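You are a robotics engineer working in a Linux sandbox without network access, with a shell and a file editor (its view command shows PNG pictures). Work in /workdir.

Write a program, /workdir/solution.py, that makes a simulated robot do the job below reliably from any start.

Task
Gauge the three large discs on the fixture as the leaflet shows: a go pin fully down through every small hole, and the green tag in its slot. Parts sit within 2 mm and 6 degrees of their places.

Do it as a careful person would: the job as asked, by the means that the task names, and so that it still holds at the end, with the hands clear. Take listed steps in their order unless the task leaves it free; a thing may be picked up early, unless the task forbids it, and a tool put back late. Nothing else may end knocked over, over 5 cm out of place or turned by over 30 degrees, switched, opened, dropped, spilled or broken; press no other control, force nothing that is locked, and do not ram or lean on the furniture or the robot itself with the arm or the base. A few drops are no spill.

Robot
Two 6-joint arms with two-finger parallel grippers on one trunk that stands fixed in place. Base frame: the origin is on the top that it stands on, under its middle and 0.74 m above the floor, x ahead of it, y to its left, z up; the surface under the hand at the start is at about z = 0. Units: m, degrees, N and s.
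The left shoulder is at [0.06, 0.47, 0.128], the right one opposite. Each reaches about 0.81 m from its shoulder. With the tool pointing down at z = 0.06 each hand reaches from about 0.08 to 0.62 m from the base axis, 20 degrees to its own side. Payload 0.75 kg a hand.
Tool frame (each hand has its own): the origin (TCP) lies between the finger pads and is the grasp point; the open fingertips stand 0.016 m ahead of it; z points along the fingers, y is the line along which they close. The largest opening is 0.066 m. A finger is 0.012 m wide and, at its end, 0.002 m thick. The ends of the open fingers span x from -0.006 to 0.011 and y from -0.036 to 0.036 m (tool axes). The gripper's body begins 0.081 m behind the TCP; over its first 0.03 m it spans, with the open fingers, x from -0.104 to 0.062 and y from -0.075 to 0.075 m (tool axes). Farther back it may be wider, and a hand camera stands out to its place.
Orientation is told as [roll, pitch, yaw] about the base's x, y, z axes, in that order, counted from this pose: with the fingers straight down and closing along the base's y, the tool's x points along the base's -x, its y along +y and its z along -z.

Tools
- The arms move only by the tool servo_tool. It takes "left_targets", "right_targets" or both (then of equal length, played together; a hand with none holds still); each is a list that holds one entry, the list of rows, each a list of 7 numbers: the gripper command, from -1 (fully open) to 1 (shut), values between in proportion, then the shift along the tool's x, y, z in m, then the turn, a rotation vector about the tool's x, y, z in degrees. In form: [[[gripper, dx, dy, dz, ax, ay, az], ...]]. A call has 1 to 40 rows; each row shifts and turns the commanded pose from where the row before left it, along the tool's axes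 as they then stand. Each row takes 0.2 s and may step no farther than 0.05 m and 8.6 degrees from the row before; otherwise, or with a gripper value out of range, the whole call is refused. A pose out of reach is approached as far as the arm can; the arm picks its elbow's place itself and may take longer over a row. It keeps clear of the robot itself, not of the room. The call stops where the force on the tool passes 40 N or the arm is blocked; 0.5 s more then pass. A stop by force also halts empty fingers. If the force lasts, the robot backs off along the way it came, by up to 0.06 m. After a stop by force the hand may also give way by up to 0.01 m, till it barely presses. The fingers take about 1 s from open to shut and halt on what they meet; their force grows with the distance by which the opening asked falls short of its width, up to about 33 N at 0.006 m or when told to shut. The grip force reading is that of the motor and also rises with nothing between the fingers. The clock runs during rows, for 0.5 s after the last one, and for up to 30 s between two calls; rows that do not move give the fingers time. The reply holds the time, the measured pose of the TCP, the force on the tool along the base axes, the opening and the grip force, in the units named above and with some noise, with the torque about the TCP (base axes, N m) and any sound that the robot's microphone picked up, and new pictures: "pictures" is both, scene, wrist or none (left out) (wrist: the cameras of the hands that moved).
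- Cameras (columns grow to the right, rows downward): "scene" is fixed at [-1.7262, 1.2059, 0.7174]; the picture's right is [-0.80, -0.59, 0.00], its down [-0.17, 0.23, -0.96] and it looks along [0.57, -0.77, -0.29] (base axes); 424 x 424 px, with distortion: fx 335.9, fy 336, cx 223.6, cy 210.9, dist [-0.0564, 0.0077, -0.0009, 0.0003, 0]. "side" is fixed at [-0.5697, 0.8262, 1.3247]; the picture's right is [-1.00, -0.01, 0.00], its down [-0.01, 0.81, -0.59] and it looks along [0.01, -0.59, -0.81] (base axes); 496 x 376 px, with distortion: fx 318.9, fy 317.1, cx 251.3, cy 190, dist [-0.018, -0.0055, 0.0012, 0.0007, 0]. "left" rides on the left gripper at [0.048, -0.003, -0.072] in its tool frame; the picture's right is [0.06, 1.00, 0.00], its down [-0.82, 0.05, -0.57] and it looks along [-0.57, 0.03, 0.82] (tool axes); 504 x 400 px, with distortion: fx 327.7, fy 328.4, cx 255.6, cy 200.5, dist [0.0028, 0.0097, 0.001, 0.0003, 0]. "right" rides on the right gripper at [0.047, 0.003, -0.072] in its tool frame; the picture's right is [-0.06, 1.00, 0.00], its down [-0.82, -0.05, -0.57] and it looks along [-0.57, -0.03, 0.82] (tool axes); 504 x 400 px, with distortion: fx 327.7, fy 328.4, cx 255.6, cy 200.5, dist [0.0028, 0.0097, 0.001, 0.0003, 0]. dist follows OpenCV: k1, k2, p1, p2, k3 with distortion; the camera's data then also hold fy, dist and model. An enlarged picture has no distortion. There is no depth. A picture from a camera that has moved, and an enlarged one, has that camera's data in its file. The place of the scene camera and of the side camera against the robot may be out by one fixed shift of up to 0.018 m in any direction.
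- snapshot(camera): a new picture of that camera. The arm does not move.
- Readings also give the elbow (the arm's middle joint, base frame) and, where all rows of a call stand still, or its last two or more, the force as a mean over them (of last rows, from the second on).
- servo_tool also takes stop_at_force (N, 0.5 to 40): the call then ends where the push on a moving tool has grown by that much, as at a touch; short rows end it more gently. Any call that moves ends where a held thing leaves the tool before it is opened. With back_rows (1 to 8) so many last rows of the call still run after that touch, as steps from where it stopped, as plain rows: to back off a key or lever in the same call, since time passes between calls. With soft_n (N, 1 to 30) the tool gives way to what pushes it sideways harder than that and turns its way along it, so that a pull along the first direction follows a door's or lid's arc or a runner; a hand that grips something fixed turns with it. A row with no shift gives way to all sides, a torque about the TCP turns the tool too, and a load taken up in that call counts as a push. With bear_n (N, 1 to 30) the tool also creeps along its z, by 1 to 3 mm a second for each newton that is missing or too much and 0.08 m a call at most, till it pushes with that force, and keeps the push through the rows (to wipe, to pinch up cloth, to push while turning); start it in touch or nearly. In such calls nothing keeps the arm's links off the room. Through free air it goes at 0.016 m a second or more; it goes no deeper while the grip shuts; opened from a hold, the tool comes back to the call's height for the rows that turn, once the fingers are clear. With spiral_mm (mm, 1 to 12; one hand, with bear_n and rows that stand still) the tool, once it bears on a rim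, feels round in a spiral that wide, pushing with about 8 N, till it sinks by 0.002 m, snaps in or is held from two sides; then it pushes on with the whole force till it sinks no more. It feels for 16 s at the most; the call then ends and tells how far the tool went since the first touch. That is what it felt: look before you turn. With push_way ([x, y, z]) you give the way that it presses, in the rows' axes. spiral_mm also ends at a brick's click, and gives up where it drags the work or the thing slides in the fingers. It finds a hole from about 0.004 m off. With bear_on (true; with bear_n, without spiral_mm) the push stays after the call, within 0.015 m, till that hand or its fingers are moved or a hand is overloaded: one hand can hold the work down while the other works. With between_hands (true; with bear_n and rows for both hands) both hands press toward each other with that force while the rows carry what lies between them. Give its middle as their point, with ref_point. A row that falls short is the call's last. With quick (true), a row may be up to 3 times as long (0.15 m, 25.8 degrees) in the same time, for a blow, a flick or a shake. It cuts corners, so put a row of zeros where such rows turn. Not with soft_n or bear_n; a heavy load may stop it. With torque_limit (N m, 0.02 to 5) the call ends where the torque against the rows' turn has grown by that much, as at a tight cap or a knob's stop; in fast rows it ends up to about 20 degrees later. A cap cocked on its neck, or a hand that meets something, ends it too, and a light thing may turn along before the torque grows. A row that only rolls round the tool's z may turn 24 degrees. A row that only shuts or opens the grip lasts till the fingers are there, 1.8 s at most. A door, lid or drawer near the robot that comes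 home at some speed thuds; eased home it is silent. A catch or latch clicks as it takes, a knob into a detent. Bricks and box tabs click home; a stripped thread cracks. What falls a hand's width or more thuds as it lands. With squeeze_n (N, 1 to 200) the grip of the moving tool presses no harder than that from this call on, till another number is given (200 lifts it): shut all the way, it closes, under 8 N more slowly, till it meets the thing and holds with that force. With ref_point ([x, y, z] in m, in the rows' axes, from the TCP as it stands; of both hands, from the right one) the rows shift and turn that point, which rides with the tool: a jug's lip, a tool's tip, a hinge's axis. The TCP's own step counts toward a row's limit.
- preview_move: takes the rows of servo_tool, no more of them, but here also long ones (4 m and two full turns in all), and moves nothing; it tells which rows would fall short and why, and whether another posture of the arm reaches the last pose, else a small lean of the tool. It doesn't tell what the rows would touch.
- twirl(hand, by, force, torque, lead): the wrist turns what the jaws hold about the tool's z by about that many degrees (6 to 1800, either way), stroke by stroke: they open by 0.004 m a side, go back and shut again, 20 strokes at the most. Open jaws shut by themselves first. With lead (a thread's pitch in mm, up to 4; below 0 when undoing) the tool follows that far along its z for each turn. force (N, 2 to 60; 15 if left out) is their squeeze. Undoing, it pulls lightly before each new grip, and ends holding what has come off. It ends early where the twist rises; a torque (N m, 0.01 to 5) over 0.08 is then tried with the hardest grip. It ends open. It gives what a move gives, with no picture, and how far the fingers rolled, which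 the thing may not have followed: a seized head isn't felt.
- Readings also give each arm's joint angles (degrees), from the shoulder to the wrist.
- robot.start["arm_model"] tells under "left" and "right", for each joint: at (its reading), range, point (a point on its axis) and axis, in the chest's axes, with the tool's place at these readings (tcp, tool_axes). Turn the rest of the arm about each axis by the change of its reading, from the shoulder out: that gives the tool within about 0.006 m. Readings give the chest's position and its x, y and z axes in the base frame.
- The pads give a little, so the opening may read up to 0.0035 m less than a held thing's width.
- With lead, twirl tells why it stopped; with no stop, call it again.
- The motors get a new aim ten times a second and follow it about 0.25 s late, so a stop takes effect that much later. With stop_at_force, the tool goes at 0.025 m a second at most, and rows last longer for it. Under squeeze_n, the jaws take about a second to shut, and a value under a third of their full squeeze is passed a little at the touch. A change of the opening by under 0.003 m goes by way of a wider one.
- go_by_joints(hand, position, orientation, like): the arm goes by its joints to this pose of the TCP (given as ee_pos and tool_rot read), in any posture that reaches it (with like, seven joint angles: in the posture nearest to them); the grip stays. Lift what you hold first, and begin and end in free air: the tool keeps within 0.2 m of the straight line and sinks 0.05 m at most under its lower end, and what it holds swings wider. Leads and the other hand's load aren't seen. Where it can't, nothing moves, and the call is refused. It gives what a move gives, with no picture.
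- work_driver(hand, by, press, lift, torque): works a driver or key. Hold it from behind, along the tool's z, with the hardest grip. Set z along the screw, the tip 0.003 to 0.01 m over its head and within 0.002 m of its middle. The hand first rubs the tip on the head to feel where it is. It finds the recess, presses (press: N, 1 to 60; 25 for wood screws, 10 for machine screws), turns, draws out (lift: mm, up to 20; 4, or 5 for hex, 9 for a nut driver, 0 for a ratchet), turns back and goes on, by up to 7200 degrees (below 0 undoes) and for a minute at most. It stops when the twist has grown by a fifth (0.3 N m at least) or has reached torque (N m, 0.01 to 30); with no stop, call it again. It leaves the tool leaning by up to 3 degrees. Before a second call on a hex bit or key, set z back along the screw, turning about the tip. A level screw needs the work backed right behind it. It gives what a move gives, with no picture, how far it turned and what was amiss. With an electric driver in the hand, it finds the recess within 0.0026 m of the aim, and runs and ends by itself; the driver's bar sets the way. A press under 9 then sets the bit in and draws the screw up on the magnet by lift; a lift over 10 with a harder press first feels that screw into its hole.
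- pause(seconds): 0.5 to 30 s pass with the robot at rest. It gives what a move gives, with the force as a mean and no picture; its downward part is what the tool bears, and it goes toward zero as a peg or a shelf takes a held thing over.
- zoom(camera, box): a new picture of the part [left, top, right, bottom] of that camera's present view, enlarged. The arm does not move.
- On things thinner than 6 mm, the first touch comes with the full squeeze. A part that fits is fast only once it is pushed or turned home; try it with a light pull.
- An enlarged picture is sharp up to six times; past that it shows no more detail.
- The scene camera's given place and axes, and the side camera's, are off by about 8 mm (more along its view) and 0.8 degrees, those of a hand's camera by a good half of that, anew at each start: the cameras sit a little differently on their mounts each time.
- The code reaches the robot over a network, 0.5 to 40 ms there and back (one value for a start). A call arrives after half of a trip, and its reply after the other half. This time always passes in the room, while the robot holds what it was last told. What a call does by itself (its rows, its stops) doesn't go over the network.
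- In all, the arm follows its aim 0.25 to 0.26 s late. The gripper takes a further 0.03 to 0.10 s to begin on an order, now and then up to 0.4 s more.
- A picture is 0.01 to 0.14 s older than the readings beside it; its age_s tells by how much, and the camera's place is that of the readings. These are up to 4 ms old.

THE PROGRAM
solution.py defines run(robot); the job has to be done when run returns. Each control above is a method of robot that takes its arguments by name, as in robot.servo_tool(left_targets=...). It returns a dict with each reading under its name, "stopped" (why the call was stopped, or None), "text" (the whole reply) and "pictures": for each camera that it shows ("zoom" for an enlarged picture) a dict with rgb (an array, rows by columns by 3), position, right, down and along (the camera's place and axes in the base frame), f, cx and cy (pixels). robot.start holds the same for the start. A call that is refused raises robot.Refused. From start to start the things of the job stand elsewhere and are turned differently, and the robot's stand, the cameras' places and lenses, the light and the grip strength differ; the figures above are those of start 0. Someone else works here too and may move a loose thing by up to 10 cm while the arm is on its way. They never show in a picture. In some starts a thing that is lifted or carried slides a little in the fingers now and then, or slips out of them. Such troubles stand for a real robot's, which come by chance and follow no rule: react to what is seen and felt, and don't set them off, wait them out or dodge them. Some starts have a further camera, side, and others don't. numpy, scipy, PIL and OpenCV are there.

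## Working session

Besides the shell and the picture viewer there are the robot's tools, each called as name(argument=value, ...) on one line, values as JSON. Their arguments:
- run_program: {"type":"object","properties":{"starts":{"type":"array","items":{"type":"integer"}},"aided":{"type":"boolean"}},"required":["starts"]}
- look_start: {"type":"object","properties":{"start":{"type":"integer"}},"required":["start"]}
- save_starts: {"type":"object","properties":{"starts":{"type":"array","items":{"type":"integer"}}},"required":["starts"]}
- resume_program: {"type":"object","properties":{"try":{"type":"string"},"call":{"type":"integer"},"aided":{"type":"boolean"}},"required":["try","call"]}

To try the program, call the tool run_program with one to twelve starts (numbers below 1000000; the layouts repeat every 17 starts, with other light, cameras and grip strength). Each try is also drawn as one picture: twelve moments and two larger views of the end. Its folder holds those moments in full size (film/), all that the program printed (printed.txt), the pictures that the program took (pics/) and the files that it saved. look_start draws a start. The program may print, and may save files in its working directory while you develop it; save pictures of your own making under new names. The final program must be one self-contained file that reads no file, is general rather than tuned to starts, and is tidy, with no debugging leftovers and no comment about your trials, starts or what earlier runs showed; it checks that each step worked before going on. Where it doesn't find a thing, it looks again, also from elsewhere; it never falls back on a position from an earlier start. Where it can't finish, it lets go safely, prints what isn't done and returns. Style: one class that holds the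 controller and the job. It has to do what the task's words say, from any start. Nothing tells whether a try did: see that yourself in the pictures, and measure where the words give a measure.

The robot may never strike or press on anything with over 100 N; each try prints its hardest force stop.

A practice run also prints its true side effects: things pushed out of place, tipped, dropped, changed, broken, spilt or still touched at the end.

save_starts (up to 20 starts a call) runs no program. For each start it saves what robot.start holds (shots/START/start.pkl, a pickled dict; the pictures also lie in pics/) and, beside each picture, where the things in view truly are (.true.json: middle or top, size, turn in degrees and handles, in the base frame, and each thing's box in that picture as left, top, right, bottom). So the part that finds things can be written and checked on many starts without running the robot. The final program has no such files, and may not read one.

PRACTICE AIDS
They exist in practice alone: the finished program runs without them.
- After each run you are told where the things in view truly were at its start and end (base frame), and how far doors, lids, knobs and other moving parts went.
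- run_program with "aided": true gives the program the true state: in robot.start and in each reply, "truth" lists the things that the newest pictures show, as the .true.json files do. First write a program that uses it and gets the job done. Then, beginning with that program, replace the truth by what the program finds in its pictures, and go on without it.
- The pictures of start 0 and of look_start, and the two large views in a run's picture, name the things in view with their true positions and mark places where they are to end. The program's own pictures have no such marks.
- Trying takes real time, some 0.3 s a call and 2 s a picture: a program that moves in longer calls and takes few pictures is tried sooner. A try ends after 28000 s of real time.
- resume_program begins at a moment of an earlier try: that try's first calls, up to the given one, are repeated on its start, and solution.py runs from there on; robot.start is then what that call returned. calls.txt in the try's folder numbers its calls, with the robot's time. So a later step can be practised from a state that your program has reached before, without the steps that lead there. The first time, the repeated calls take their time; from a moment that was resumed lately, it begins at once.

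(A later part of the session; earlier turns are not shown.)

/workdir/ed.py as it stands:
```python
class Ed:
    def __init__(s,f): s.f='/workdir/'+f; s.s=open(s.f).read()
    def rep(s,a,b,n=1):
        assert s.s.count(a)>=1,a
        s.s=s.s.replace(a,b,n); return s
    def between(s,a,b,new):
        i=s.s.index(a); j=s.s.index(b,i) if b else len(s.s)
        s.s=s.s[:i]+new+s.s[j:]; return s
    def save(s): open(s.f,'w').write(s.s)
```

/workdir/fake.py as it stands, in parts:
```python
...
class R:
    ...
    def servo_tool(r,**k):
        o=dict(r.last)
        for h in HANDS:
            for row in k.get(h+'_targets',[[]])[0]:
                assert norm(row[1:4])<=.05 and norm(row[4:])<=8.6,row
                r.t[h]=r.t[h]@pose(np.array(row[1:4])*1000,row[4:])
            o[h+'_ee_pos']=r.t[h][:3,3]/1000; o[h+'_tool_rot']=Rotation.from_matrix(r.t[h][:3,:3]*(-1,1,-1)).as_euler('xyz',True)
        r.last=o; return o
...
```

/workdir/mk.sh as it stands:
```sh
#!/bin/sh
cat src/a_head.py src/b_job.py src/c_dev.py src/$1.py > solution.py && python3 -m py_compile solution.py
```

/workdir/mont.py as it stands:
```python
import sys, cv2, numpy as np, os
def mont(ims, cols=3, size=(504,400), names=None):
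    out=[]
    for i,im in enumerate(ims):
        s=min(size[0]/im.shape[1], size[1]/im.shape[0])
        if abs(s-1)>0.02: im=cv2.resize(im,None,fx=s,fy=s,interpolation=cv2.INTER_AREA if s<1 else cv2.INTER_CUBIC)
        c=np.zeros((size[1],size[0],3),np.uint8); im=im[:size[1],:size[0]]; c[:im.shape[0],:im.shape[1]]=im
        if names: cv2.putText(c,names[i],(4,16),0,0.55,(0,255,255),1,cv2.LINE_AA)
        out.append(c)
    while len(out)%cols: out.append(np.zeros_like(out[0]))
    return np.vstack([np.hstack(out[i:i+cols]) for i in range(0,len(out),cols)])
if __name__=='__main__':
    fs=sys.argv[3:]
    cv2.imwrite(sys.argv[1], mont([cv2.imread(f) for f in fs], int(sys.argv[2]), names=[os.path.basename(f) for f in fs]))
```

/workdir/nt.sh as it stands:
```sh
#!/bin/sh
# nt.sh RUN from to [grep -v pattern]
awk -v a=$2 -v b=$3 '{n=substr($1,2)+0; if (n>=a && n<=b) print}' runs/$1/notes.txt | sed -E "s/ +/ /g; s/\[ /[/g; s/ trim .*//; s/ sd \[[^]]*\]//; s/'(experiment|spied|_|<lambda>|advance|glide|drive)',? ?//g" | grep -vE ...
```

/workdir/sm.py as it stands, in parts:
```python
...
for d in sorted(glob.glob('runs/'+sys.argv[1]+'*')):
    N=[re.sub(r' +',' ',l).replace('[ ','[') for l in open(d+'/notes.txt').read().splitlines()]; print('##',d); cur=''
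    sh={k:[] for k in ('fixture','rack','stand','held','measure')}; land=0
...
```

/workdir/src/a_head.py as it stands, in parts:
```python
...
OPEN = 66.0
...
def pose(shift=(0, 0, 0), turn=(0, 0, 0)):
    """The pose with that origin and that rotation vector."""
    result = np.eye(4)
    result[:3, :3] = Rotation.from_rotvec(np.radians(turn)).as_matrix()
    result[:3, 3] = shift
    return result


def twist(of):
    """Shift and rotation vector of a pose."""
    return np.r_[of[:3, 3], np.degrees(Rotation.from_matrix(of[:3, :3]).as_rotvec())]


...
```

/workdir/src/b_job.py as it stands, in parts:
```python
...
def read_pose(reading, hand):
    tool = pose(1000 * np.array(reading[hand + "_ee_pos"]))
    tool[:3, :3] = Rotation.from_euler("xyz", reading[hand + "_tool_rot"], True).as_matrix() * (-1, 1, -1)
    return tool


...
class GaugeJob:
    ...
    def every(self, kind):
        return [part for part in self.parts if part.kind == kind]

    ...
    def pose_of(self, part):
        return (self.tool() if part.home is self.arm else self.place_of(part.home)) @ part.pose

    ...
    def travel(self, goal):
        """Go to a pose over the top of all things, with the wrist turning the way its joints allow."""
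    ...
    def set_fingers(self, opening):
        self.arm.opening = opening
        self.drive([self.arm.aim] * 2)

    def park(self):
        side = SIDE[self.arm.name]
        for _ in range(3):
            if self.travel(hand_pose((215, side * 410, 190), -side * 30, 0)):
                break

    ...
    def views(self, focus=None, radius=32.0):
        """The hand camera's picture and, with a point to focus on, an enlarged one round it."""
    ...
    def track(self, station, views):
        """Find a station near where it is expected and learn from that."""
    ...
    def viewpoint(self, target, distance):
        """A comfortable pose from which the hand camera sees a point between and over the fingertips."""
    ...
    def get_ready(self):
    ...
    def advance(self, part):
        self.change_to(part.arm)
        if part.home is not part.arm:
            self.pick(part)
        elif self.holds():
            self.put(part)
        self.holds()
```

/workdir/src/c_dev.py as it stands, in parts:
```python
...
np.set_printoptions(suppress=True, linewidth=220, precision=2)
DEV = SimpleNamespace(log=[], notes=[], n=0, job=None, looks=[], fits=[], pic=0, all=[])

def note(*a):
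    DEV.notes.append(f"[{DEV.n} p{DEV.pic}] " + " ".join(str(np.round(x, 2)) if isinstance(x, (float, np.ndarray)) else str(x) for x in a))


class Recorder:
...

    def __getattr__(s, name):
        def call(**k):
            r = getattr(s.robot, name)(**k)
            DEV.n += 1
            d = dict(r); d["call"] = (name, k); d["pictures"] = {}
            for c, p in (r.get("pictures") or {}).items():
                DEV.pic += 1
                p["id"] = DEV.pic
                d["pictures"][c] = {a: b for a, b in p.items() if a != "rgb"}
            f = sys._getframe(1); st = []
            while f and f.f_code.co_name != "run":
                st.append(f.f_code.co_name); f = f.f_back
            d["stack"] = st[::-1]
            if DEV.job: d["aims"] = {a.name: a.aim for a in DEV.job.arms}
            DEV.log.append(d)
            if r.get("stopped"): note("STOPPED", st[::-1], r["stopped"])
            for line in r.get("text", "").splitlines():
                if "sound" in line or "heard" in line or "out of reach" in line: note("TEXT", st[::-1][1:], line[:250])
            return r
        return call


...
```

run_program(starts=[15,17,18,19,20,22,24,25,29,30,40,55])

```text
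start 15: the program ran to its end; ended at 553 s after 483 calls; force stops 0; side effects: none; picture: runs/018_start15/film.png
truly, at the start (base frame, m): gauged tag middle [0.232, 0.272, 0.041], turned -86.0 degrees; large flange disc middle [0.151, 0.345, 0.027], turned -34.0 degrees; large flange disc middle [0.157, 0.265, 0.027], turned 29.0 degrees; large flange disc middle [0.226, 0.35, 0.027], turned -78.0 degrees; leaflet middle [0.461, -0.048, 0.133], turned -80.0 degrees; gauge fixture middle [0.258, -0.01, 0.02], turned -90.0 degrees; pin rack middle [0.152, -0.237, 0.009], turned -92.0 degrees; disc stand middle [0.189, 0.307, 0.016], turned -86.0 degrees
truly, at the end (base frame, m): gauged tag middle [0.268, -0.124, 0.048], turned -90.0 degrees; large flange disc middle [0.258, 0.02, 0.035], turned 0.0 degrees; large flange disc middle [0.258, -0.06, 0.035], turned 0.0 degrees; go pin middle [0.274, -0.06, 0.044], turned -30.0 degrees; large flange disc middle [0.258, 0.1, 0.035], turned -119.0 degrees; go pin middle [0.25, -0.074, 0.044], turned -69.0 degrees; disc stand middle [0.189, 0.307, 0.016], turned -86.0 degrees; pin rack middle [0.153, -0.238, 0.009], turned -92.0 degrees; gearbox cover middle [0.233, 0.635, 0.008], turned -86.0 degrees; ring gear middle [0.228, 0.78, 0.009], turned -84.0 degrees; ring gear middle [0.328, 0.78, 0.009], turned -98.0 degrees; gauge fixture middle [0.258, -0.01, 0.02], turned -90.0 degrees
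tries [3, 2, 2, 2, 3, 2, 2, 2, 3, 2, 2, 2, 2] not done []
calls 483 pictures 116 time 553.0

start 17: the program ran to its end; ended at 635 s after 514 calls; force stops 0; side effects: none; picture: runs/018_start17/film.png
truly, at the start (base frame, m): gauged tag middle [0.199, 0.208, 0.041], turned -102.0 degrees; large flange disc middle [0.142, 0.3, 0.027], turned -50.0 degrees; large flange disc middle [0.125, 0.221, 0.027], turned 13.0 degrees; large flange disc middle [0.215, 0.284, 0.027], turned -94.0 degrees; gauge fixture middle [0.208, -0.06, 0.02], turned -90.0 degrees; leaflet middle [0.463, -0.185, 0.133], turned -92.0 degrees; pin rack middle [0.227, -0.348, 0.009], turned -124.0 degrees; disc stand middle [0.168, 0.253, 0.016], turned -102.0 degrees
truly, at the end (base frame, m): gauged tag middle [0.218, -0.173, 0.048], turned -90.0 degrees; large flange disc middle [0.208, -0.03, 0.035], turned -120.0 degrees; large flange disc middle [0.208, -0.11, 0.035], turned 0.0 degrees; go pin middle [0.224, -0.11, 0.044], turned -20.0 degrees; large flange disc middle [0.208, 0.05, 0.035], turned -120.0 degrees; go pin middle [0.2, -0.123, 0.044], turned -123.0 degrees; pin rack middle [0.229, -0.347, 0.009], turned -125.0 degrees; thumb nut middle [0.278, 0.555, 0.008], turned -90.0 degrees; disc stand middle [0.168, 0.253, 0.016], turned -102.0 degrees; gearbox cover middle [0.183, 0.585, 0.008], turned -86.0 degrees; thumb nut middle [0.278, 0.62, 0.008], turned -90.0 degrees; leaflet middle [0.463, -0.185, 0.133], turned -92.0 degrees; ring gear middle [0.178, 0.73, 0.009], turned -84.0 degrees; ring gear middle [0.278, 0.73, 0.009], turned -98.0 degrees; gauge fixture middle [0.208, -0.06, 0.02], turned -90.0 degrees
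tries [3, 2, 2, 2, 3, 2, 2, 2, 3, 2, 2, 2, 2] not done []
calls 514 pictures 116 time 635.2

start 18: the program ran to its end; ended at 569 s after 482 calls; force stops 0; side effects: none; picture: runs/018_start18/film.png
truly, at the start (base frame, m): gauged tag middle [0.31, 0.251, 0.041], turned -76.0 degrees; large flange disc middle [0.219, 0.308, 0.027], turned -24.0 degrees; large flange disc middle [0.238, 0.231, 0.027], turned 39.0 degrees; go pin middle [0.308, -0.309, 0.03], turned -68.0 degrees; go pin middle [0.315, -0.229, 0.03], turned -68.0 degrees; go pin middle [0.328, -0.263, 0.03], turned -68.0 degrees; go pin middle [0.342, -0.296, 0.03], turned -68.0 degrees; pin rack middle [0.295, -0.276, 0.009], turned -68.0 degrees; leaflet middle [0.513, -0.001, 0.133], turned -95.0 degrees; gauge fixture middle [0.258, -0.01, 0.02], turned -90.0 degrees; disc stand middle [0.262, 0.278, 0.016], turned -76.0 degrees
truly, at the end (base frame, m): gauged tag middle [0.268, -0.123, 0.048], turned -90.0 degrees; large flange disc middle [0.258, 0.02, 0.035], turned 0.0 degrees; large flange disc middle [0.258, -0.06, 0.035], turned 0.0 degrees; go pin middle [0.25, -0.074, 0.044], turned -29.0 degrees; go pin middle [0.274, -0.06, 0.044], turned -19.0 degrees; disc stand middle [0.263, 0.278, 0.016], turned -76.0 degrees; pin rack middle [0.296, -0.275, 0.009], turned -69.0 degrees; gearbox cover middle [0.233, 0.635, 0.008], turned -86.0 degrees; ring gear middle [0.228, 0.78, 0.009], turned -84.0 degrees; ring gear middle [0.328, 0.78, 0.009], turned -98.0 degrees; gauge fixture middle [0.258, -0.01, 0.02], turned -90.0 degrees
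tries [3, 2, 2, 2, 3, 2, 2, 2, 3, 2, 2, 2, 2] not done []
calls 482 pictures 116 time 569.0

start 19: the program ran to its end; ended at 583 s after 498 calls; force stops 0; side effects: none; picture: runs/018_start19/film.png
truly, at the start (base frame, m): gauged tag middle [0.338, 0.274, 0.041], turned -80.0 degrees; large flange disc middle [0.25, 0.338, 0.027], turned -28.0 degrees; large flange disc middle [0.265, 0.259, 0.027], turned 35.0 degrees; large flange disc middle [0.324, 0.351, 0.027], turned -72.0 degrees; gauge fixture middle [0.308, -0.01, 0.02], turned -90.0 degrees; leaflet middle [0.564, 0.083, 0.133], turned -92.0 degrees; pin rack middle [0.206, -0.269, 0.009], turned -98.0 degrees; disc stand middle [0.292, 0.305, 0.016], turned -80.0 degrees
truly, at the end (base frame, m): gauged tag middle [0.318, -0.123, 0.048], turned -90.0 degrees; large flange disc middle [0.308, 0.02, 0.035], turned -120.0 degrees; large flange disc middle [0.308, -0.06, 0.035], turned 0.0 degrees; go pin middle [0.324, -0.06, 0.044], turned -19.0 degrees; large flange disc middle [0.308, 0.1, 0.035], turned -120.0 degrees; go pin middle [0.3, -0.073, 0.044], turned -50.0 degrees; pin rack middle [0.206, -0.268, 0.009], turned -99.0 degrees; disc stand middle [0.292, 0.305, 0.016], turned -80.0 degrees; gearbox cover middle [0.283, 0.635, 0.008], turned -86.0 degrees; thumb nut middle [0.378, 0.605, 0.008], turned -90.0 degrees; thumb nut middle [0.378, 0.67, 0.008], turned -90.0 degrees; ring gear middle [0.278, 0.78, 0.009], turned -84.0 degrees; gauge fixture middle [0.308, -0.01, 0.02], turned -90.0 degrees; ring gear middle [0.378, 0.78, 0.009], turned -98.0 degrees
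tries [3, 2, 2, 2, 3, 2, 2, 2, 3, 2, 2, 2, 2] not done []
calls 498 pictures 116 time 582.8

start 20: the program ran to its end; ended at 571 s after 499 calls; force stops 0; side effects: none; picture: runs/018_start20/film.png
truly, at the start (base frame, m): gauged tag middle [0.259, 0.241, 0.041], turned -84.0 degrees; large flange disc middle [0.177, 0.311, 0.027], turned -32.0 degrees; large flange disc middle [0.185, 0.231, 0.027], turned 31.0 degrees; go pin middle [0.332, -0.281, 0.03], turned -99.0 degrees; go pin middle [0.326, -0.316, 0.03], turned -99.0 degrees; go pin middle [0.321, -0.352, 0.03], turned -99.0 degrees; large flange disc middle [0.252, 0.318, 0.027], turned -76.0 degrees; go pin middle [0.367, -0.286, 0.03], turned -99.0 degrees; go pin middle [0.362, -0.322, 0.03], turned -99.0 degrees; go pin middle [0.356, -0.357, 0.03], turned -99.0 degrees; leaflet middle [0.489, 0.081, 0.133], turned -80.0 degrees; gauge fixture middle [0.258, -0.01, 0.02], turned -90.0 degrees; pin rack middle [0.326, -0.316, 0.009], turned -99.0 degrees; disc stand middle [0.216, 0.274, 0.016], turned -84.0 degrees
truly, at the end (base frame, m): gauged tag middle [0.268, -0.123, 0.048], turned -90.0 degrees; large flange disc middle [0.258, 0.02, 0.035], turned 0.0 degrees; large flange disc middle [0.258, -0.06, 0.035], turned 0.0 degrees; go pin middle [0.274, 0.02, 0.044], turned -29.0 degrees; large flange disc middle [0.258, 0.1, 0.035], turned -120.0 degrees; go pin middle [0.25, -0.073, 0.044], turned -39.0 degrees; go pin middle [0.274, -0.06, 0.044], turned -61.0 degrees; go pin middle [0.25, 0.007, 0.044], turned -68.0 degrees; disc stand middle [0.216, 0.274, 0.016], turned -84.0 degrees; pin rack middle [0.325, -0.316, 0.009], turned -99.0 degrees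; gearbox cover middle [0.233, 0.635, 0.008], turned -86.0 degrees; ring gear middle [0.228, 0.78, 0.009], turned -84.0 degrees; gauge fixture middle [0.258, -0.01, 0.02], turned -90.0 degrees; leaflet middle [0.489, 0.081, 0.133], turned -80.0 degrees; ring gear middle [0.328, 0.78, 0.009], turned -98.0 degrees
tries [3, 2, 2, 2, 3, 2, 2, 2, 3, 2, 2, 2, 3] not done []
calls 499 pictures 120 time 571.3

start 22: the program ran to its end; ended at 731 s after 590 calls; force stops 0; side effects: none; picture: runs/018_start22/film.png
truly, at the start (base frame, m): gauged tag middle [0.294, 0.259, 0.041], turned -83.0 degrees; large flange disc middle [0.21, 0.328, 0.027], turned -31.0 degrees; go pin middle [0.291, -0.328, 0.03], turned -99.0 degrees; large flange disc middle [0.219, 0.248, 0.027], turned 32.0 degrees; go pin middle [0.338, -0.263, 0.03], turned -99.0 degrees; go pin middle [0.332, -0.298, 0.03], turned -99.0 degrees; go pin middle [0.327, -0.334, 0.03], turned -99.0 degrees; large flange disc middle [0.284, 0.337, 0.027], turned -75.0 degrees; go pin middle [0.374, -0.269, 0.03], turned -99.0 degrees; go pin middle [0.368, -0.304, 0.03], turned -99.0 degrees; go pin middle [0.362, -0.34, 0.03], turned -99.0 degrees; gauge fixture middle [0.308, -0.01, 0.02], turned -90.0 degrees; leaflet middle [0.566, 0.0, 0.133], turned -99.0 degrees; pin rack middle [0.332, -0.298, 0.009], turned -99.0 degrees; disc stand middle [0.249, 0.292, 0.016], turned -83.0 degrees
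truly, at the end (base frame, m): gauged tag middle [0.318, -0.122, 0.048], turned -90.0 degrees; large flange disc middle [0.308, 0.02, 0.035], turned -120.0 degrees; large flange disc middle [0.308, -0.06, 0.035], turned 0.0 degrees; large flange disc middle [0.308, 0.1, 0.035], turned -120.0 degrees; go pin middle [0.3, -0.073, 0.044], turned -79.0 degrees; go pin middle [0.324, -0.06, 0.044], turned -61.0 degrees; disc stand middle [0.249, 0.292, 0.016], turned -83.0 degrees; pin rack middle [0.333, -0.298, 0.009], turned -99.0 degrees; gearbox cover middle [0.283, 0.635, 0.008], turned -86.0 degrees; thumb nut middle [0.378, 0.605, 0.008], turned -90.0 degrees; thumb nut middle [0.378, 0.67, 0.008], turned -90.0 degrees; ring gear middle [0.278, 0.78, 0.009], turned -84.0 degrees; gauge fixture middle [0.308, -0.01, 0.02], turned -90.0 degrees
tries [5, 5, 2, 2, 3, 2, 2, 2, 3, 2, 2, 2, 2] not done []
calls 590 pictures 137 time 731.3

start 24: the program ran to its end; ended at 658 s after 539 calls; force stops 0; side effects: none; picture: runs/018_start24/film.png
truly, at the start (base frame, m): gauged tag middle [0.328, 0.313, 0.041], turned -114.0 degrees; large flange disc middle [0.291, 0.415, 0.027], turned -62.0 degrees; large flange disc middle [0.259, 0.342, 0.027], turned 1.0 degrees; large flange disc middle [0.36, 0.384, 0.027], turned -106.0 degrees; gauge fixture middle [0.258, 0.04, 0.02], turned -90.0 degrees; pin rack middle [0.262, -0.229, 0.009], turned -103.0 degrees; leaflet middle [0.531, 0.092, 0.133], turned -94.0 degrees; disc stand middle [0.307, 0.364, 0.016], turned -114.0 degrees
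truly, at the end (base frame, m): gauged tag middle [0.268, -0.074, 0.048], turned -90.0 degrees; large flange disc middle [0.258, -0.01, 0.035], turned 0.0 degrees; go pin middle [0.25, -0.024, 0.044], turned -99.0 degrees; disc stand middle [0.307, 0.364, 0.016], turned -114.0 degrees; pin rack middle [0.264, -0.227, 0.009], turned -103.0 degrees; thumb nut middle [0.328, 0.655, 0.008], turned -90.0 degrees; gearbox cover middle [0.233, 0.685, 0.008], turned -86.0 degrees; thumb nut middle [0.328, 0.72, 0.008], turned -90.0 degrees; gauge fixture middle [0.258, 0.04, 0.02], turned -90.0 degrees; leaflet middle [0.531, 0.092, 0.133], turned -94.0 degrees
tries [3, 2, 2, 2, 3, 2, 2, 2, 3, 2, 2, 2, 2] not done []
calls 539 pictures 116 time 658.2

start 25: the program ran to its end; ended at 581 s after 492 calls; force stops 0; side effects: none; picture: runs/018_start25/film.png
truly, at the start (base frame, m): gauged tag middle [0.37, 0.332, 0.041], turned -73.0 degrees; large flange disc middle [0.276, 0.386, 0.027], turned -21.0 degrees; large flange disc middle [0.299, 0.309, 0.027], turned 42.0 degrees; large flange disc middle [0.347, 0.407, 0.027], turned -65.0 degrees; go pin middle [0.289, -0.262, 0.03], turned -119.0 degrees; gauge fixture middle [0.308, 0.04, 0.02], turned -90.0 degrees; pin rack middle [0.24, -0.276, 0.009], turned -119.0 degrees; disc stand middle [0.321, 0.357, 0.016], turned -73.0 degrees; leaflet middle [0.607, -0.007, 0.133], turned -97.0 degrees
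truly, at the end (base frame, m): gauged tag middle [0.318, -0.073, 0.048], turned -90.0 degrees; large flange disc middle [0.308, 0.07, 0.035], turned -120.0 degrees; large flange disc middle [0.308, -0.01, 0.035], turned 0.0 degrees; large flange disc middle [0.308, 0.15, 0.035], turned -120.0 degrees; go pin middle [0.3, -0.023, 0.044], turned -131.0 degrees; pin rack middle [0.241, -0.276, 0.009], turned -119.0 degrees; disc stand middle [0.32, 0.357, 0.016], turned -73.0 degrees; gearbox cover middle [0.283, 0.685, 0.008], turned -86.0 degrees; thumb nut middle [0.378, 0.655, 0.008], turned -90.0 degrees; thumb nut middle [0.378, 0.72, 0.008], turned -90.0 degrees; gauge fixture middle [0.308, 0.04, 0.02], turned -90.0 degrees
tries [3, 2, 2, 2, 3, 2, 2, 2, 3, 2, 2, 2, 2] not done []
calls 492 pictures 116 time 580.9

start 29: the program ran to its end; ended at 653 s after 538 calls; force stops 0; side effects: none; picture: runs/018_start29/film.png
truly, at the start (base frame, m): gauged tag middle [0.074, 0.2, 0.041], turned -123.0 degrees; large flange disc middle [0.053, 0.306, 0.027], turned -71.0 degrees; go pin middle [0.087, -0.283, 0.03], turned -82.0 degrees; go pin middle [0.092, -0.319, 0.03], turned -82.0 degrees; go pin middle [0.097, -0.355, 0.03], turned -82.0 degrees; large flange disc middle [0.009, 0.239, 0.027], turned -8.0 degrees; large flange disc middle [0.116, 0.266, 0.027], turned -115.0 degrees; pin rack middle [0.128, -0.314, 0.009], turned -82.0 degrees; gearbox cover middle [0.133, 0.585, 0.008], turned -86.0 degrees; ring gear middle [0.228, 0.73, 0.009], turned -98.0 degrees
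truly, at the end (base frame, m): gauged tag middle [0.168, -0.172, 0.048], turned -90.0 degrees; large flange disc middle [0.158, -0.03, 0.035], turned -120.0 degrees; go pin middle [0.15, -0.043, 0.044], turned -100.0 degrees; go pin middle [0.15, 0.036, 0.044], turned -90.0 degrees; go pin middle [0.15, 0.064, 0.044], turned -2.0 degrees; large flange disc middle [0.158, -0.11, 0.035], turned 0.0 degrees; go pin middle [0.174, -0.11, 0.044], turned -20.0 degrees; large flange disc middle [0.158, 0.05, 0.035], turned -120.0 degrees; go pin middle [0.15, -0.124, 0.044], turned -80.0 degrees; pin rack middle [0.129, -0.312, 0.009], turned -81.0 degrees; gearbox cover middle [0.133, 0.585, 0.008], turned -86.0 degrees; disc stand middle [0.062, 0.25, 0.016], turned -123.0 degrees; ring gear middle [0.228, 0.73, 0.009], turned -98.0 degrees; ring gear middle [0.128, 0.73, 0.009], turned -84.0 degrees; gauge fixture middle [0.158, -0.06, 0.02], turned -90.0 degrees; leaflet middle [0.414, 0.053, 0.133], turned -99.0 degrees
tries [3, 4, 2, 2, 3, 2, 2, 2, 3, 2, 2, 2, 2] not done []
calls 538 pictures 124 time 653.0

start 30: the program ran to its end; ended at 690 s after 559 calls; force stops 0; side effects: none; picture: runs/018_start30/film.png
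truly, at the start (base frame, m): gauged tag middle [0.23, 0.218, 0.041], turned -84.0 degrees; large flange disc middle [0.147, 0.287, 0.027], turned -32.0 degrees; go pin middle [0.252, -0.322, 0.03], turned -94.0 degrees; go pin middle [0.249, -0.358, 0.03], turned -94.0 degrees; go pin middle [0.246, -0.394, 0.03], turned -94.0 degrees; large flange disc middle [0.156, 0.208, 0.027], turned 31.0 degrees; go pin middle [0.287, -0.325, 0.03], turned -94.0 degrees; go pin middle [0.285, -0.361, 0.03], turned -94.0 degrees; go pin middle [0.282, -0.397, 0.03], turned -94.0 degrees; large flange disc middle [0.222, 0.296, 0.027], turned -76.0 degrees; go pin middle [0.323, -0.328, 0.03], turned -94.0 degrees; go pin middle [0.321, -0.363, 0.03], turned -94.0 degrees; go pin middle [0.318, -0.399, 0.03], turned -94.0 degrees; gauge fixture middle [0.258, -0.06, 0.02], turned -90.0 degrees; leaflet middle [0.478, 0.038, 0.133], turned -102.0 degrees; pin rack middle [0.285, -0.361, 0.009], turned -94.0 degrees
truly, at the end (base frame, m): gauged tag middle [0.268, -0.173, 0.048], turned -90.0 degrees; large flange disc middle [0.258, -0.03, 0.035], turned 0.0 degrees; go pin middle [0.25, -0.016, 0.044], turned -21.0 degrees; go pin middle [0.274, 0.05, 0.044], turned -37.0 degrees; go pin middle [0.25, 0.064, 0.044], turned -30.0 degrees; large flange disc middle [0.258, -0.11, 0.035], turned 0.0 degrees; go pin middle [0.25, -0.096, 0.044], turned -41.0 degrees; go pin middle [0.274, -0.03, 0.044], turned -12.0 degrees; go pin middle [0.25, 0.037, 0.044], turned -80.0 degrees; large flange disc middle [0.258, 0.05, 0.035], turned -121.0 degrees; go pin middle [0.25, -0.123, 0.044], turned -91.0 degrees; go pin middle [0.274, -0.11, 0.044], turned -53.0 degrees; go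 pin middle [0.25, -0.043, 0.044], turned -80.0 degrees; pin rack middle [0.283, -0.36, 0.009], turned -94.0 degrees; disc stand middle [0.186, 0.251, 0.016], turned -83.0 degrees; gearbox cover middle [0.233, 0.585, 0.008], turned -86.0 degrees
tries [3, 2, 2, 2, 3, 2, 2, 2, 3, 2, 2, 2, 4] not done []
calls 559 pictures 124 time 690.5

start 40: the program ran to its end; ended at 572 s after 487 calls; force stops 0; side effects: none; picture: runs/018_start40/film.png
truly, at the start (base frame, m): gauged tag middle [0.106, 0.255, 0.041], turned -72.0 degrees; large flange disc middle [0.011, 0.306, 0.027], turned -20.0 degrees; large flange disc middle [0.035, 0.23, 0.027], turned 43.0 degrees; large flange disc middle [0.083, 0.329, 0.027], turned -64.0 degrees; leaflet middle [0.347, 0.072, 0.133], turned -92.0 degrees; gauge fixture middle [0.158, -0.01, 0.02], turned -90.0 degrees; pin rack middle [0.12, -0.28, 0.009], turned -101.0 degrees; disc stand middle [0.057, 0.279, 0.016], turned -72.0 degrees
truly, at the end (base frame, m): gauged tag middle [0.168, -0.124, 0.048], turned -90.0 degrees; large flange disc middle [0.158, 0.02, 0.035], turned 0.0 degrees; large flange disc middle [0.158, -0.06, 0.035], turned 0.0 degrees; go pin middle [0.15, -0.073, 0.044], turned -63.0 degrees; pin rack middle [0.121, -0.281, 0.009], turned -101.0 degrees; disc stand middle [0.057, 0.279, 0.016], turned -72.0 degrees; gearbox cover middle [0.133, 0.635, 0.008], turned -86.0 degrees; leaflet middle [0.347, 0.072, 0.133], turned -92.0 degrees; ring gear middle [0.228, 0.78, 0.009], turned -98.0 degrees; ring gear middle [0.128, 0.78, 0.009], turned -84.0 degrees; gauge fixture middle [0.158, -0.01, 0.02], turned -90.0 degrees
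tries [3, 2, 2, 2, 3, 2, 2, 2, 3, 2, 2, 2, 2] not done []
calls 487 pictures 116 time 572.2

start 55: the program ran to its end; ended at 649 s after 545 calls; force stops 0; side effects: none; picture: runs/018_start55/film.png
truly, at the start (base frame, m): gauged tag middle [0.251, 0.26, 0.041], turned -94.0 degrees; large flange disc middle [0.181, 0.344, 0.027], turned -42.0 degrees; large flange disc middle [0.176, 0.264, 0.027], turned 21.0 degrees; large flange disc middle [0.256, 0.338, 0.027], turned -86.0 degrees; leaflet middle [0.495, 0.11, 0.133], turned -97.0 degrees; gauge fixture middle [0.308, 0.04, 0.02], turned -90.0 degrees; pin rack middle [0.183, -0.244, 0.009], turned -125.0 degrees; disc stand middle [0.213, 0.301, 0.016], turned -94.0 degrees
truly, at the end (base frame, m): gauged tag middle [0.318, -0.072, 0.048], turned -90.0 degrees; large flange disc middle [0.308, 0.07, 0.035], turned -120.0 degrees; go pin middle [0.3, -0.023, 0.044], turned -160.0 degrees; large flange disc middle [0.308, -0.01, 0.035], turned 0.0 degrees; large flange disc middle [0.255, 0.319, 0.024], turned -101.0 degrees; disc stand middle [0.213, 0.301, 0.016], turned -94.0 degrees; pin rack middle [0.186, -0.243, 0.009], turned -124.0 degrees; gearbox cover middle [0.283, 0.685, 0.008], turned -86.0 degrees; thumb nut middle [0.378, 0.655, 0.008], turned -90.0 degrees; thumb nut middle [0.378, 0.72, 0.008], turned -90.0 degrees; leaflet middle [0.495, 0.11, 0.133], turned -97.0 degrees; gauge fixture middle [0.308, 0.04, 0.02], turned -90.0 degrees
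LOST disc 1 [291.77 217.74 100.96] 47.0
tries [3, 2, 4, 2, 3, 2, 2, 2, 3, 2, 2, 2, 2] not done ['disc 1']
calls 545 pictures 121 time 649.4
```

```bash
cd /workdir && python3 sm.py 018 | cut -c1-210; W=200 ./nt.sh 018_start55 20 40; W=200 ./nt.sh 011_start21 20 40
```

```text
## runs/018_start15
   disc 1 [29 p12] held disc SLID 55 null 41 232 2.05 best 275 6 76.56 moved [-5.8 0. 1.5 -0.2 0.7 0.5] foot [-2. 0.1 12.2] w 42.6
   shares {'fixture': (0.67, 0.89), 'rack': (0.72, 0.84), 'stand': (0.9, 0.96), 'held': (0.77, 0.92), 'measure': (0.87, 0.95)} landings 44
## runs/018_start17
   shares {'fixture': (0.81, 0.95), 'rack': (0.79, 0.88), 'stand': (0.9, 0.96), 'held': (0.78, 0.92), 'measure': (0.93, 0.96)} landings 76
## runs/018_start18
   shares {'fixture': (0.75, 0.89), 'rack': (0.73, 0.82), 'stand': (0.89, 0.96), 'held': (0.74, 0.92), 'measure': (0.79, 0.96)} landings 42
## runs/018_start19
   shares {'fixture': (0.79, 0.89), 'rack': (0.76, 0.86), 'stand': (0.87, 0.96), 'held': (0.79, 0.92), 'measure': (0.91, 0.96)} landings 61
## runs/018_start20
   tag 1 [473 p115] ease (0.0 0.2 19.9 F3) (-0.8 1.6 16.9 F4) (-0.4 1.7 14.1 F3) (0.2 0.5 14.4 F6) (0.4 -0.8 14.6 F7) (0.5 -1.4 14.6 F8) (0.8 -1.8 14.5 F9) (0.8 -2.6 14.3 F13)
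   shares {'fixture': (0.77, 0.91), 'rack': (0.81, 0.86), 'stand': (0.89, 0.94), 'held': (0.79, 0.92), 'measure': (0.88, 0.96)} landings 49
## runs/018_start22
   pin 1 [78 p23] ease (-0.2 -0.5 20.6 F3) (0.4 -0.3 19.4 F4) (0.7 -0.1 18.9 F3) (1.4 1.5 18.1 F9)
   pin 1 [96 p27] ease (-0.3 -0.2 22.6 F2) (-0.6 -0.3 21.0 F4) (-0.0 -0.3 19.1 F3) (0.6 0.9 18.3 F5) (0.9 2.1 18.4 F8) (1.0 2.4 18.3 F12)
   pin 1 [114 p31] ease (0.8 0.3 24.1 F3) (-0.5 -1.1 20.8 F2) (-0.4 -1.1 18.5 F4) (-0.1 -0.6 18.4 F4) (0.2 1.2 18.3 F8) (0.5 1.7 18.3 F7) (0.9 2.7 18.1 F8) (1.0 2.8 18.1 F12)
   pin 9 [535 p128] held pin SLID 55 null 86 20 7.01 best 94 10 2.77 moved [-0.2 0.1 0.2 -0. 0. 0. ] foot [14.5 0.1 41.7] w 10.5
   shares {'fixture': (0.74, 0.91), 'rack': (0.74, 0.86), 'stand': (0.83, 0.93), 'held': (0.83, 0.92), 'measure': (0.88, 0.96)} landings 85
## runs/018_start24
   shares {'fixture': (0.73, 0.88), 'rack': (0.76, 0.82), 'stand': (0.87, 0.94), 'held': (0.82, 0.9), 'measure': (0.91, 0.94)} landings 89
## runs/018_start25
   shares {'fixture': (0.78, 0.92), 'rack': (0.77, 0.86), 'stand': (0.84, 0.95), 'held': (0.79, 0.93), 'measure': (0.88, 0.98)} landings 49
## runs/018_start29
   pin 1 [82 p23] ease (0.8 0.1 21.8 F2) (0.3 -1.8 18.4 F5) (0.3 -1.8 18.4 F4) (0.2 -1.5 18.3 F5) (0.2 -0.5 18.4 F8) (0.2 -0.4 18.4 F9)
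   pin 1 [95 p27] ease (0.4 0.1 22.5 F3) (0.4 -1.1 18.9 F1) (0.3 -1.1 18.5 F2) (0.4 -0.8 18.4 F5) (0.6 -0.5 18.4 F12)
   shares {'fixture': (0.71, 0.88), 'rack': (0.69, 0.79), 'stand': (0.87, 0.95), 'held': (0.74, 0.92), 'measure': (0.88, 0.94)} landings 76
## runs/018_start30
   tag 1 [518 p115] ease (0.8 -0.4 18.7 F2) (0.3 0.5 17.3 F3) (0.8 -0.0 14.9 F4) (0.9 -0.8 14.0 F5) (1.2 -1.3 13.8 F10)
   tag 1 [536 p119] ease (0.2 -0.3 20.1 F1) (0.1 0.1 19.2 F3) (0.5 0.0 16.6 F4) (0.7 -0.5 14.2 F4) (1.2 -1.3 14.1 F11)
   shares {'fixture': (0.79, 0.92), 'rack': (0.81, 0.86), 'stand': (0.86, 0.94), 'held': (0.8, 0.91), 'measure': (0.84, 0.94)} landings 102
## runs/018_start40
   shares {'fixture': (0.73, 0.89), 'rack': (0.74, 0.83), 'stand': (0.89, 0.96), 'held': (0.79, 0.9), 'measure': (0.85, 0.96)} landings 48
## runs/018_start55
   disc 1 [29 p10] STOPPED ['put', 'insert', 'travel', 'move', ] stopped in row 8 (left hand): the held thing left the tool; the commanded pose is now the measured one
   disc 1 [30 p10] LOST disc 1
   disc 3 [383 p85] held disc SLID 55 null 258 23 15.74 best 258 23 6.82 moved [1.3 -0. 1.5 -0.1 -0.4 -1.1] foot [3.6 -0. 13.1] w 42.9
   shares {'fixture': (0.77, 0.92), 'rack': (0.82, 0.9), 'stand': (0.82, 0.9), 'held': (0.8, 0.92), 'measure': (0.77, 0.96)} landings 70
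[20 p8] settle True 2 from [3. -3.9 3. ] to [0.1 -0.7 0.7] [-0.2 -0.2 0.1]
[21 p9] see left stand 228 0.94 innov [0.1 0.5 0.2 -0.5 -0. -0.2] at [220.3 305.7 -3.3]
[21 p9] settle True 0 from [0.3 -0.4 0.5] to [0.3 -0.4 0.5] [0.1 -0.4 0.3]
[24 p9] ease (0.3 -0.4 18.6 F2) (-1.1 -0.1 10.9 F4) (-0.1 -0.4 3.2 F5) (-0.9 -0.4 -1.6 F4)
[25 p9] fingers 0 42.8 22.4
[26 p10] see left stand 172 0.88 innov [-0.7 0.7 0.6 -0.4 -0.3 0.4] at [220.5 305. -3. ]
[28 p10] ease (-0.0 -0.0 -13.0 F7) (-1.3 1.3 -5.9 F-8) (-1.3 1.5 1.5 F-8)
[28 p10] ===== disc 1 from left t 43.5
[29 p10] STOPPED ['put', 'insert', 'travel', 'move', ] stopped in row 8 (left hand): the held thing left the tool; the commanded pose is now the measured one
[30 p10] ease (-0.0 -0.0 -6.0 F1) (-3.2 3.2 3.4 F-6)
[30 p10] LOST disc 1
[31 p10] fingers 66.0 65.9 0.1
[37 p13] ===== pin 1 from rack t 55.2
[38 p13] PLAN pin cost 0.91 lean 40.0 heading -243.82 q [17. -10. 151. 48. 58. -133.] strain 0.08 gap 12.01
[40 p14] see right rack 790 0.91 innov [0.6 -1.2 -1.9 -0.6 0. 0.2] at [181. -243.6 55.2]
[22 p8] ease (-0.2 0.2 10.3 F5) (-0.4 -0.1 2.2 F4) (-0.2 0.0 -0.9 F5)
[23 p8] fingers 0 42.9 28.3
[24 p9] see left stand 183 0.92 innov [-0.11 0.45 -0.01 -0.37 -0.1 0.21] at [221.45 305.1 -3.28]
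[26 p9] ease (-0.9 0.5 -6.7 F-8) (-0.8 0.4 1.0 F-7)
[26 p9] ===== disc 1 from left t 36.8
[27 p9] STOPPED ['put', 'travel', 'move', ] stopped in row 7 (left hand): the held thing left the tool; the commanded pose is now the measured one
[27 p9] LOST disc 1
[28 p9] fingers 66.0 65.9 0.1
```

```bash
cd /workdir && python3 show.py 018_start55 3 0.9 -10 -11 -12 -13 -14 -15
```

```text
(no output)
```

View /workdir/my/a.png

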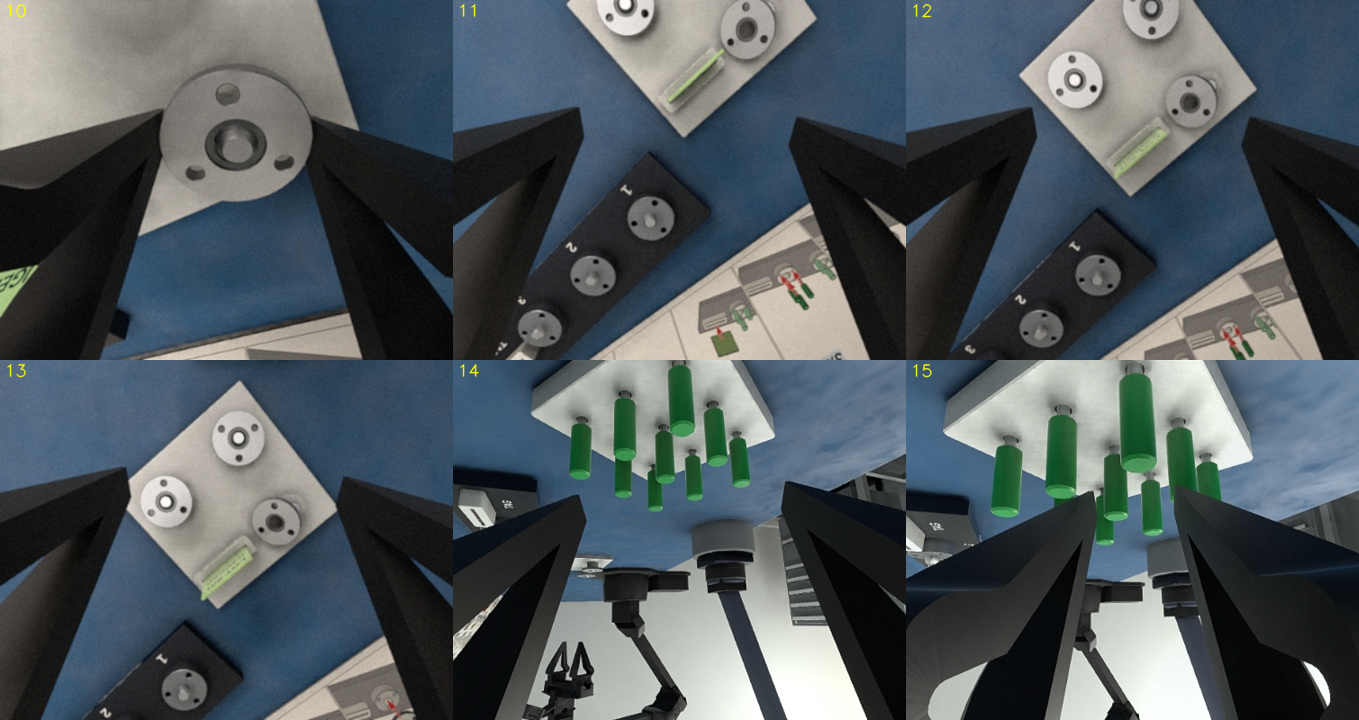

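```bash
cd /workdir && grep -H -E "SLID|LOST|left the tool" runs/0{08,09,10,11,12,13}_*/notes.txt | sed -E "s/ +/ /g; s/runs\///; s/\/notes.txt//" | cut -c1-150 | head -40; python3 - <<'E'
import pickle,numpy as np
from types import SimpleNamespace
np.set_printoptions(suppress=True,precision=3,linewidth=200)
D=pickle.load(open('runs/018_start55/log.pkl','rb'))
d=D['log'][29]; print(np.array(d['call'][1]['left_targets'][0])[:10]); print(d['text'][:900])
E
cat runs/008_start4/printed.txt | tail -5 | cut -c1-200; ls runs/008_start4
```

```text
011_start21:[27 p9] STOPPED ['experiment', 'spied', '_', '<lambda>', 'advance', 'put', 'travel', 'move', 'glide', 'drive'] stopped in row 7 (left hand
011_start21:[27 p9] LOST disc 1
011_start23:[214 p61] held pin SLID 51 0.81 0.81 moved [-1.04 -0.48 1.41 0.02 -0.12 0.32] foot [10.78 0.11 42.37] axis [-15.18 -0.42 -55.25] w 10.4
011_start23:[388 p112] held pin SLID 49 0.71 0.71 moved [-5.74 -0.47 2.8 0.12 1.06 0.02] foot [ 6.49 -0.07 43.37] axis [-16.46 0.02 -54.88] w 10.4
011_start23:[396 p114] held pin SLID 44 0.8 0.8 moved [ 4.11 -0.01 -5.43 -0.27 -5.43 0.12] foot [ 7.23 0.09 38.17] axis [-11.2 -0.27 -56.19] w 10.4
011_start23:[598 p168] held tag SLID 118 0.89 0.89 moved [-3.15 0.05 5.74 0.28 -0.05 1.18] foot [ 1.73 -0.37 52.6 ] axis [-24.34 0.5 -51.87] w 1.2
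011_start23:[607 p170] held tag SLID 128 0.98 0.98 moved [ 5.73 -0.13 3.59 -1.02 -10.39 -0.46] foot [-0.57 0.33 55.33] axis [-14.58 -0.31 -55.41] w 1.
013_start12:[131 p39] held pin SLID 20 0.45 0.65 moved [-2.9 0.7 -3.2 -1.3 -0.5 -0.1] foot [-1.1 1. 38.6] w 10.6
013_start12:[389 p113] held pin SLID 36 0.5 0.59 moved [ 4.9 -0.3 4.4 0.6 1.3 -0.1] foot [13.7 -0.3 45.7] w 10.6
013_start12:[403 p117] held pin SLID 49 0.45 0.59 moved [ 14.6 -6.7 -4.6 2.4 -13.4 -7.8] foot [19.1 -9.6 42.6] w 10.6
013_start12:[406 p119] held pin SLID 61 0.46 0.64 moved [ 4.4 1.1 1.2 -3.4 1.8 4.7] foot [25.3 -5. 43.7] w 10.6
013_start13:[198 p55] held pin SLID 58 0.34 0.98 moved [ 1.9 -0. 4.4 0.6 2.5 -0.2] foot [15.1 -0.2 44. ] w 10.5
013_start13:[449 p117] held tag SLID 88 0.82 0.97 moved [ 2.8 -0.5 -3.1 -1.1 7.2 0.4] foot [19.9 0.1 41.3] w 1.3
013_start14:[164 p46] held disc SLID 248 0.12 0.9 moved [ 2.7 -0. 3.9 0.1 0.3 -1.7] foot [ 4.3 0. 15. ] w 42.8
013_start14:[296 p80] held disc SLID 269 0.33 0.94 moved [ 0.1 0. 7.6 0. -0.3 0.6] foot [ 3.2 0.1 18.7] w 42.8
[[ 1.     0.002 -0.002 -0.026  0.21   0.79   0.35 ]
 [ 1.     0.002 -0.002 -0.026  0.21   0.8    0.35 ]
 [ 1.    -0.025 -0.022  0.002  0.97   0.34   6.65 ]
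 [ 1.    -0.027 -0.019  0.002  0.57   0.16   6.7  ]
 [ 1.    -0.029 -0.016  0.002  0.62   0.12   6.72 ]
 [ 1.    -0.031 -0.012  0.002  0.65   0.08   6.75 ]
 [ 1.    -0.032 -0.008  0.002  0.26  -0.14   6.8  ]
 [ 1.     0.001  0.001  0.013 -0.05   0.    -0.1  ]
 [ 1.     0.    -0.     0.    -0.     0.     0.   ]]
time: 45.6
left_ee_pos: [0.2857, 0.2099, 0.1039]
left_tool_rot: [-3.5, -3.1, -61.8]
left_force: [4.7, -5.4, 0.7]
left_ft_torque: [0.08, 0.21, 0.01]
left_gripper_width: 0.0
left_gripper_force: 17.2
left_joint angles: [46.6, 0.8, 0.0, 113.7, 4.7, 63.6, -17.3]
left_elbow: [0.104, 0.4239, 0.4269]
right_ee_pos: [0.2193, -0.4076, 0.1977]
right_tool_rot: [0.4, -0.9, 30.7]
right_force: [1.6, 0.6, 0.0]
right_ft_torque: [-0.05, 0.07, 0.0]
right_gripper_width: 0.0659
right_gripper_force: 0.0
right_joint angles: [20.8, -36.7, 0.0, 128.0, 0.5, 87.9, -10.0]
right_elbow: [-0.063, -0.517, 0.404]
left joints allow a turn about the tool's z of: [150.0, -190.0]
chest position: [0.0001, 0.0001, 0.128]
chest axes: [[1.0, 0.0, 0.0], [0.0, 1.0, 0.0], [0.0, 0.0, 1.0]]
stopped in row 8 (left hand): the held thing left the tool; the commanded pose is now the measured one
Refused: row 1 steps farther than a row can; nothing moved

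calls 260 pictures 110 time 292.8
calls.txt
film
film.png
log.pkl
notes.txt
pics
printed.txt
solution.py
```

```bash
cd /workdir && ls shots | tr '\n' ' '; python3 - <<'E'
import json,glob,numpy as np
seen={}
for s in sorted(map(int,[d.split('/')[-1] for d in glob.glob('shots/*')])):
    T={}
    for f in glob.glob(f'shots/{s}/**/*.true.json',recursive=True):
        j=json.load(open(f))
        for t in (j if isinstance(j,list) else j.get('things',j.get('truth',[]))):
            T.setdefault(t['name'],t); seen.setdefault(t['name'],[]).append(t)
    if 'leaflet' in T and 'gauge fixture' in T:
        l,f=T['leaflet'],T['gauge fixture']
        print(s,np.round(1000*(np.array(l['middle'])-f['middle'])),l.get('size'),l.get('turn',l.get('turn_deg')), f['middle'])
print({k:len(v) for k,v in seen.items()}); print(seen['leaflet'][0])
E
```

```text
0 1 10 11 12 13 14 15 16 2 3 4 5 6 7 8 9 Traceback (most recent call last):
  File "<stdin>", line 11, in <module>
KeyError: 'middle'
```

View /workdir/start0/pics/000_side.png

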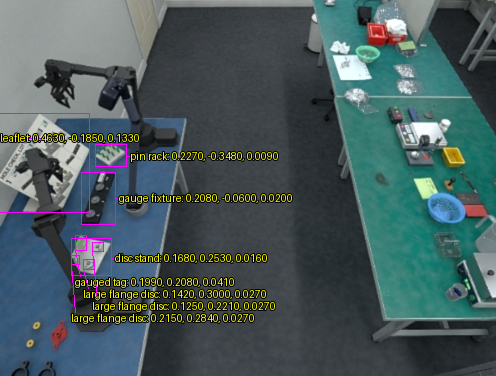

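```bash
cd /workdir && python3 - <<'E'
import json,glob,numpy as np
for s in range(17):
    T={}
    for f in glob.glob(f'shots/{s}/**/*.true.json',recursive=True):
        j=json.load(open(f))
        for t in (j if isinstance(j,list) else j.get('things',j.get('truth',[]))):
            T.setdefault(t['name'],t)
    if s==0: print(T['leaflet']); print(T.get('gauged tag')); print(T.get('large flange disc'))
    if 'leaflet' in T and 'gauge fixture' in T:
        l,f=T['leaflet'],T['gauge fixture']; k=[a for a in l if isinstance(l[a],list) and len(l[a])==3][0]
        print(s,np.round(1000*(np.array(l[k])-f[k]))[:2],np.round(1000*np.array(f[k]))[:2],end=' | ')
E
```

```text
{'name': 'leaflet', 'centre': [0.463, -0.185, 0.133], 'size': [0.42, 0.193, 0.265], 'yaw': -92.0, 'tilt': 0, 'foot_top_z': [0.0, 0.265], 'box': [-3, 113, 89, 212]}
{'name': 'gauged tag', 'centre': [0.199, 0.208, 0.041], 'size': [0.05, 0.002, 0.056], 'yaw': -102.0, 'tilt': 0, 'foot_top_z': [0.013, 0.069], 'box': [75, 235, 86, 250]}
{'name': 'large flange disc', 'centre': [0.142, 0.3, 0.027], 'size': [0.044, 0.044, 0.005], 'yaw': -50.0, 'tilt': 0, 'foot_top_z': [0.024, 0.029], 'box': [83, 259, 94, 269]}
0 [ 255. -125.] [208. -60.] | 1 [255.   9.] [258. -10.] | 2 [256.  93.] [308. -10.] | 3 [231.  91.] [258. -10.] | 4 [187.  70.] [308.  40.] | 5 [258.  10.] [308. -10.] | 6 [189.  82.] [158. -10.] | 7 [273.  52.] [258.  40.] | 8 [299. -46.] [308.  40.] | 9 [231. 109.] [258. -10.] | 10 [289. -94.] [158.  40.] | 11 [246.  83.] [158. -10.] | 14 [279.  22.] [158.  40.] | 15 [203. -38.] [258. -10.] | 16 [288.  -8.] [108. -10.] | 
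```

```bash
cd /workdir && cat > src/e5.py <<'E'


def experiment(self):
    self.get_ready()
    for part in self.every("disc") + self.every("tag") + self.every("pin")[:7]:
        while part.home is not part.arm and part.tries < 3 and part.home is not None:
            part.tries += 1; self.advance(part)
        if part.home is not part.arm: continue
        src = self.pose_of(part)[:3, 3]
        DEV.drop = True
        self.advance(part)
        note("LOST", part.name, src, part.pose[:3, 3])
        self.set_fingers(OPEN)
        for k in (0.7, 0):
            self.travel(self.viewpoint(np.r_[(k * src + (1 - k) * part.pose[:3, 3])[:2], 0], 280)); v = self.views()
            for st in (self.fixture, self.rack if part.kind == "pin" else self.stand): self.track(st, v)
    self.park()
E
python3 - <<'E'
from ed import Ed
e=Ed('src/c_dev.py')
e.rep("pic=0, all=[])","pic=0, all=[], drop=False, rng=None)")
e.rep('''            r = getattr(s.robot, name)(**k)
''','''            if name == "servo_tool" and DEV.drop and DEV.job.arm.held and len(list(k.values())[0][0]) > 7:
                r = s.let_slip(k)
            else:
                r = getattr(s.robot, name)(**k)
''')
e.rep('''    def __getattr__(s, name):''','''    def let_slip(s, k):
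        DEV.drop = False; arm = DEV.job.arm; key = arm.name + "_targets"; rows = [list(r) for r in k[key][0]]
        DEV.rng = DEV.rng or np.random.default_rng(int(s.start["pictures"]["left"]["rgb"].sum()))
        cut = int(DEV.rng.integers(1, len(rows) - 1)) if DEV.rng.random() < 0.6 else int(DEV.rng.integers(1, 4))
        rows = rows[:cut + 4]; aim = DEV.log[-1]["aims"][arm.name]
        for i, row in enumerate(rows):
            aim = aim @ pose(1000 * np.array(row[1:4]), row[4:])
            if i >= cut: row[0] = 1 - 2 * (arm.held.style.width + 8) / OPEN
        r = s.robot.servo_tool(**{key: [rows]}); step = twist(inv(aim) @ read_pose(r, arm.name))
        s.robot.servo_tool(**{key: [[[1.0, *(step[:3] / 1000).tolist(), *step[3:].tolist()]]]})
        DEV.n += 1; DEV.log.append(dict(DEV.log[-1], pictures={}))
        return dict(r, **{"stopped": f"DEV SLIP in row {cut}", arm.name + "_gripper_width": 0.0})

    def __getattr__(s, name):''')
e.save()
E
./mk.sh e5
```

```text
(no output)
```

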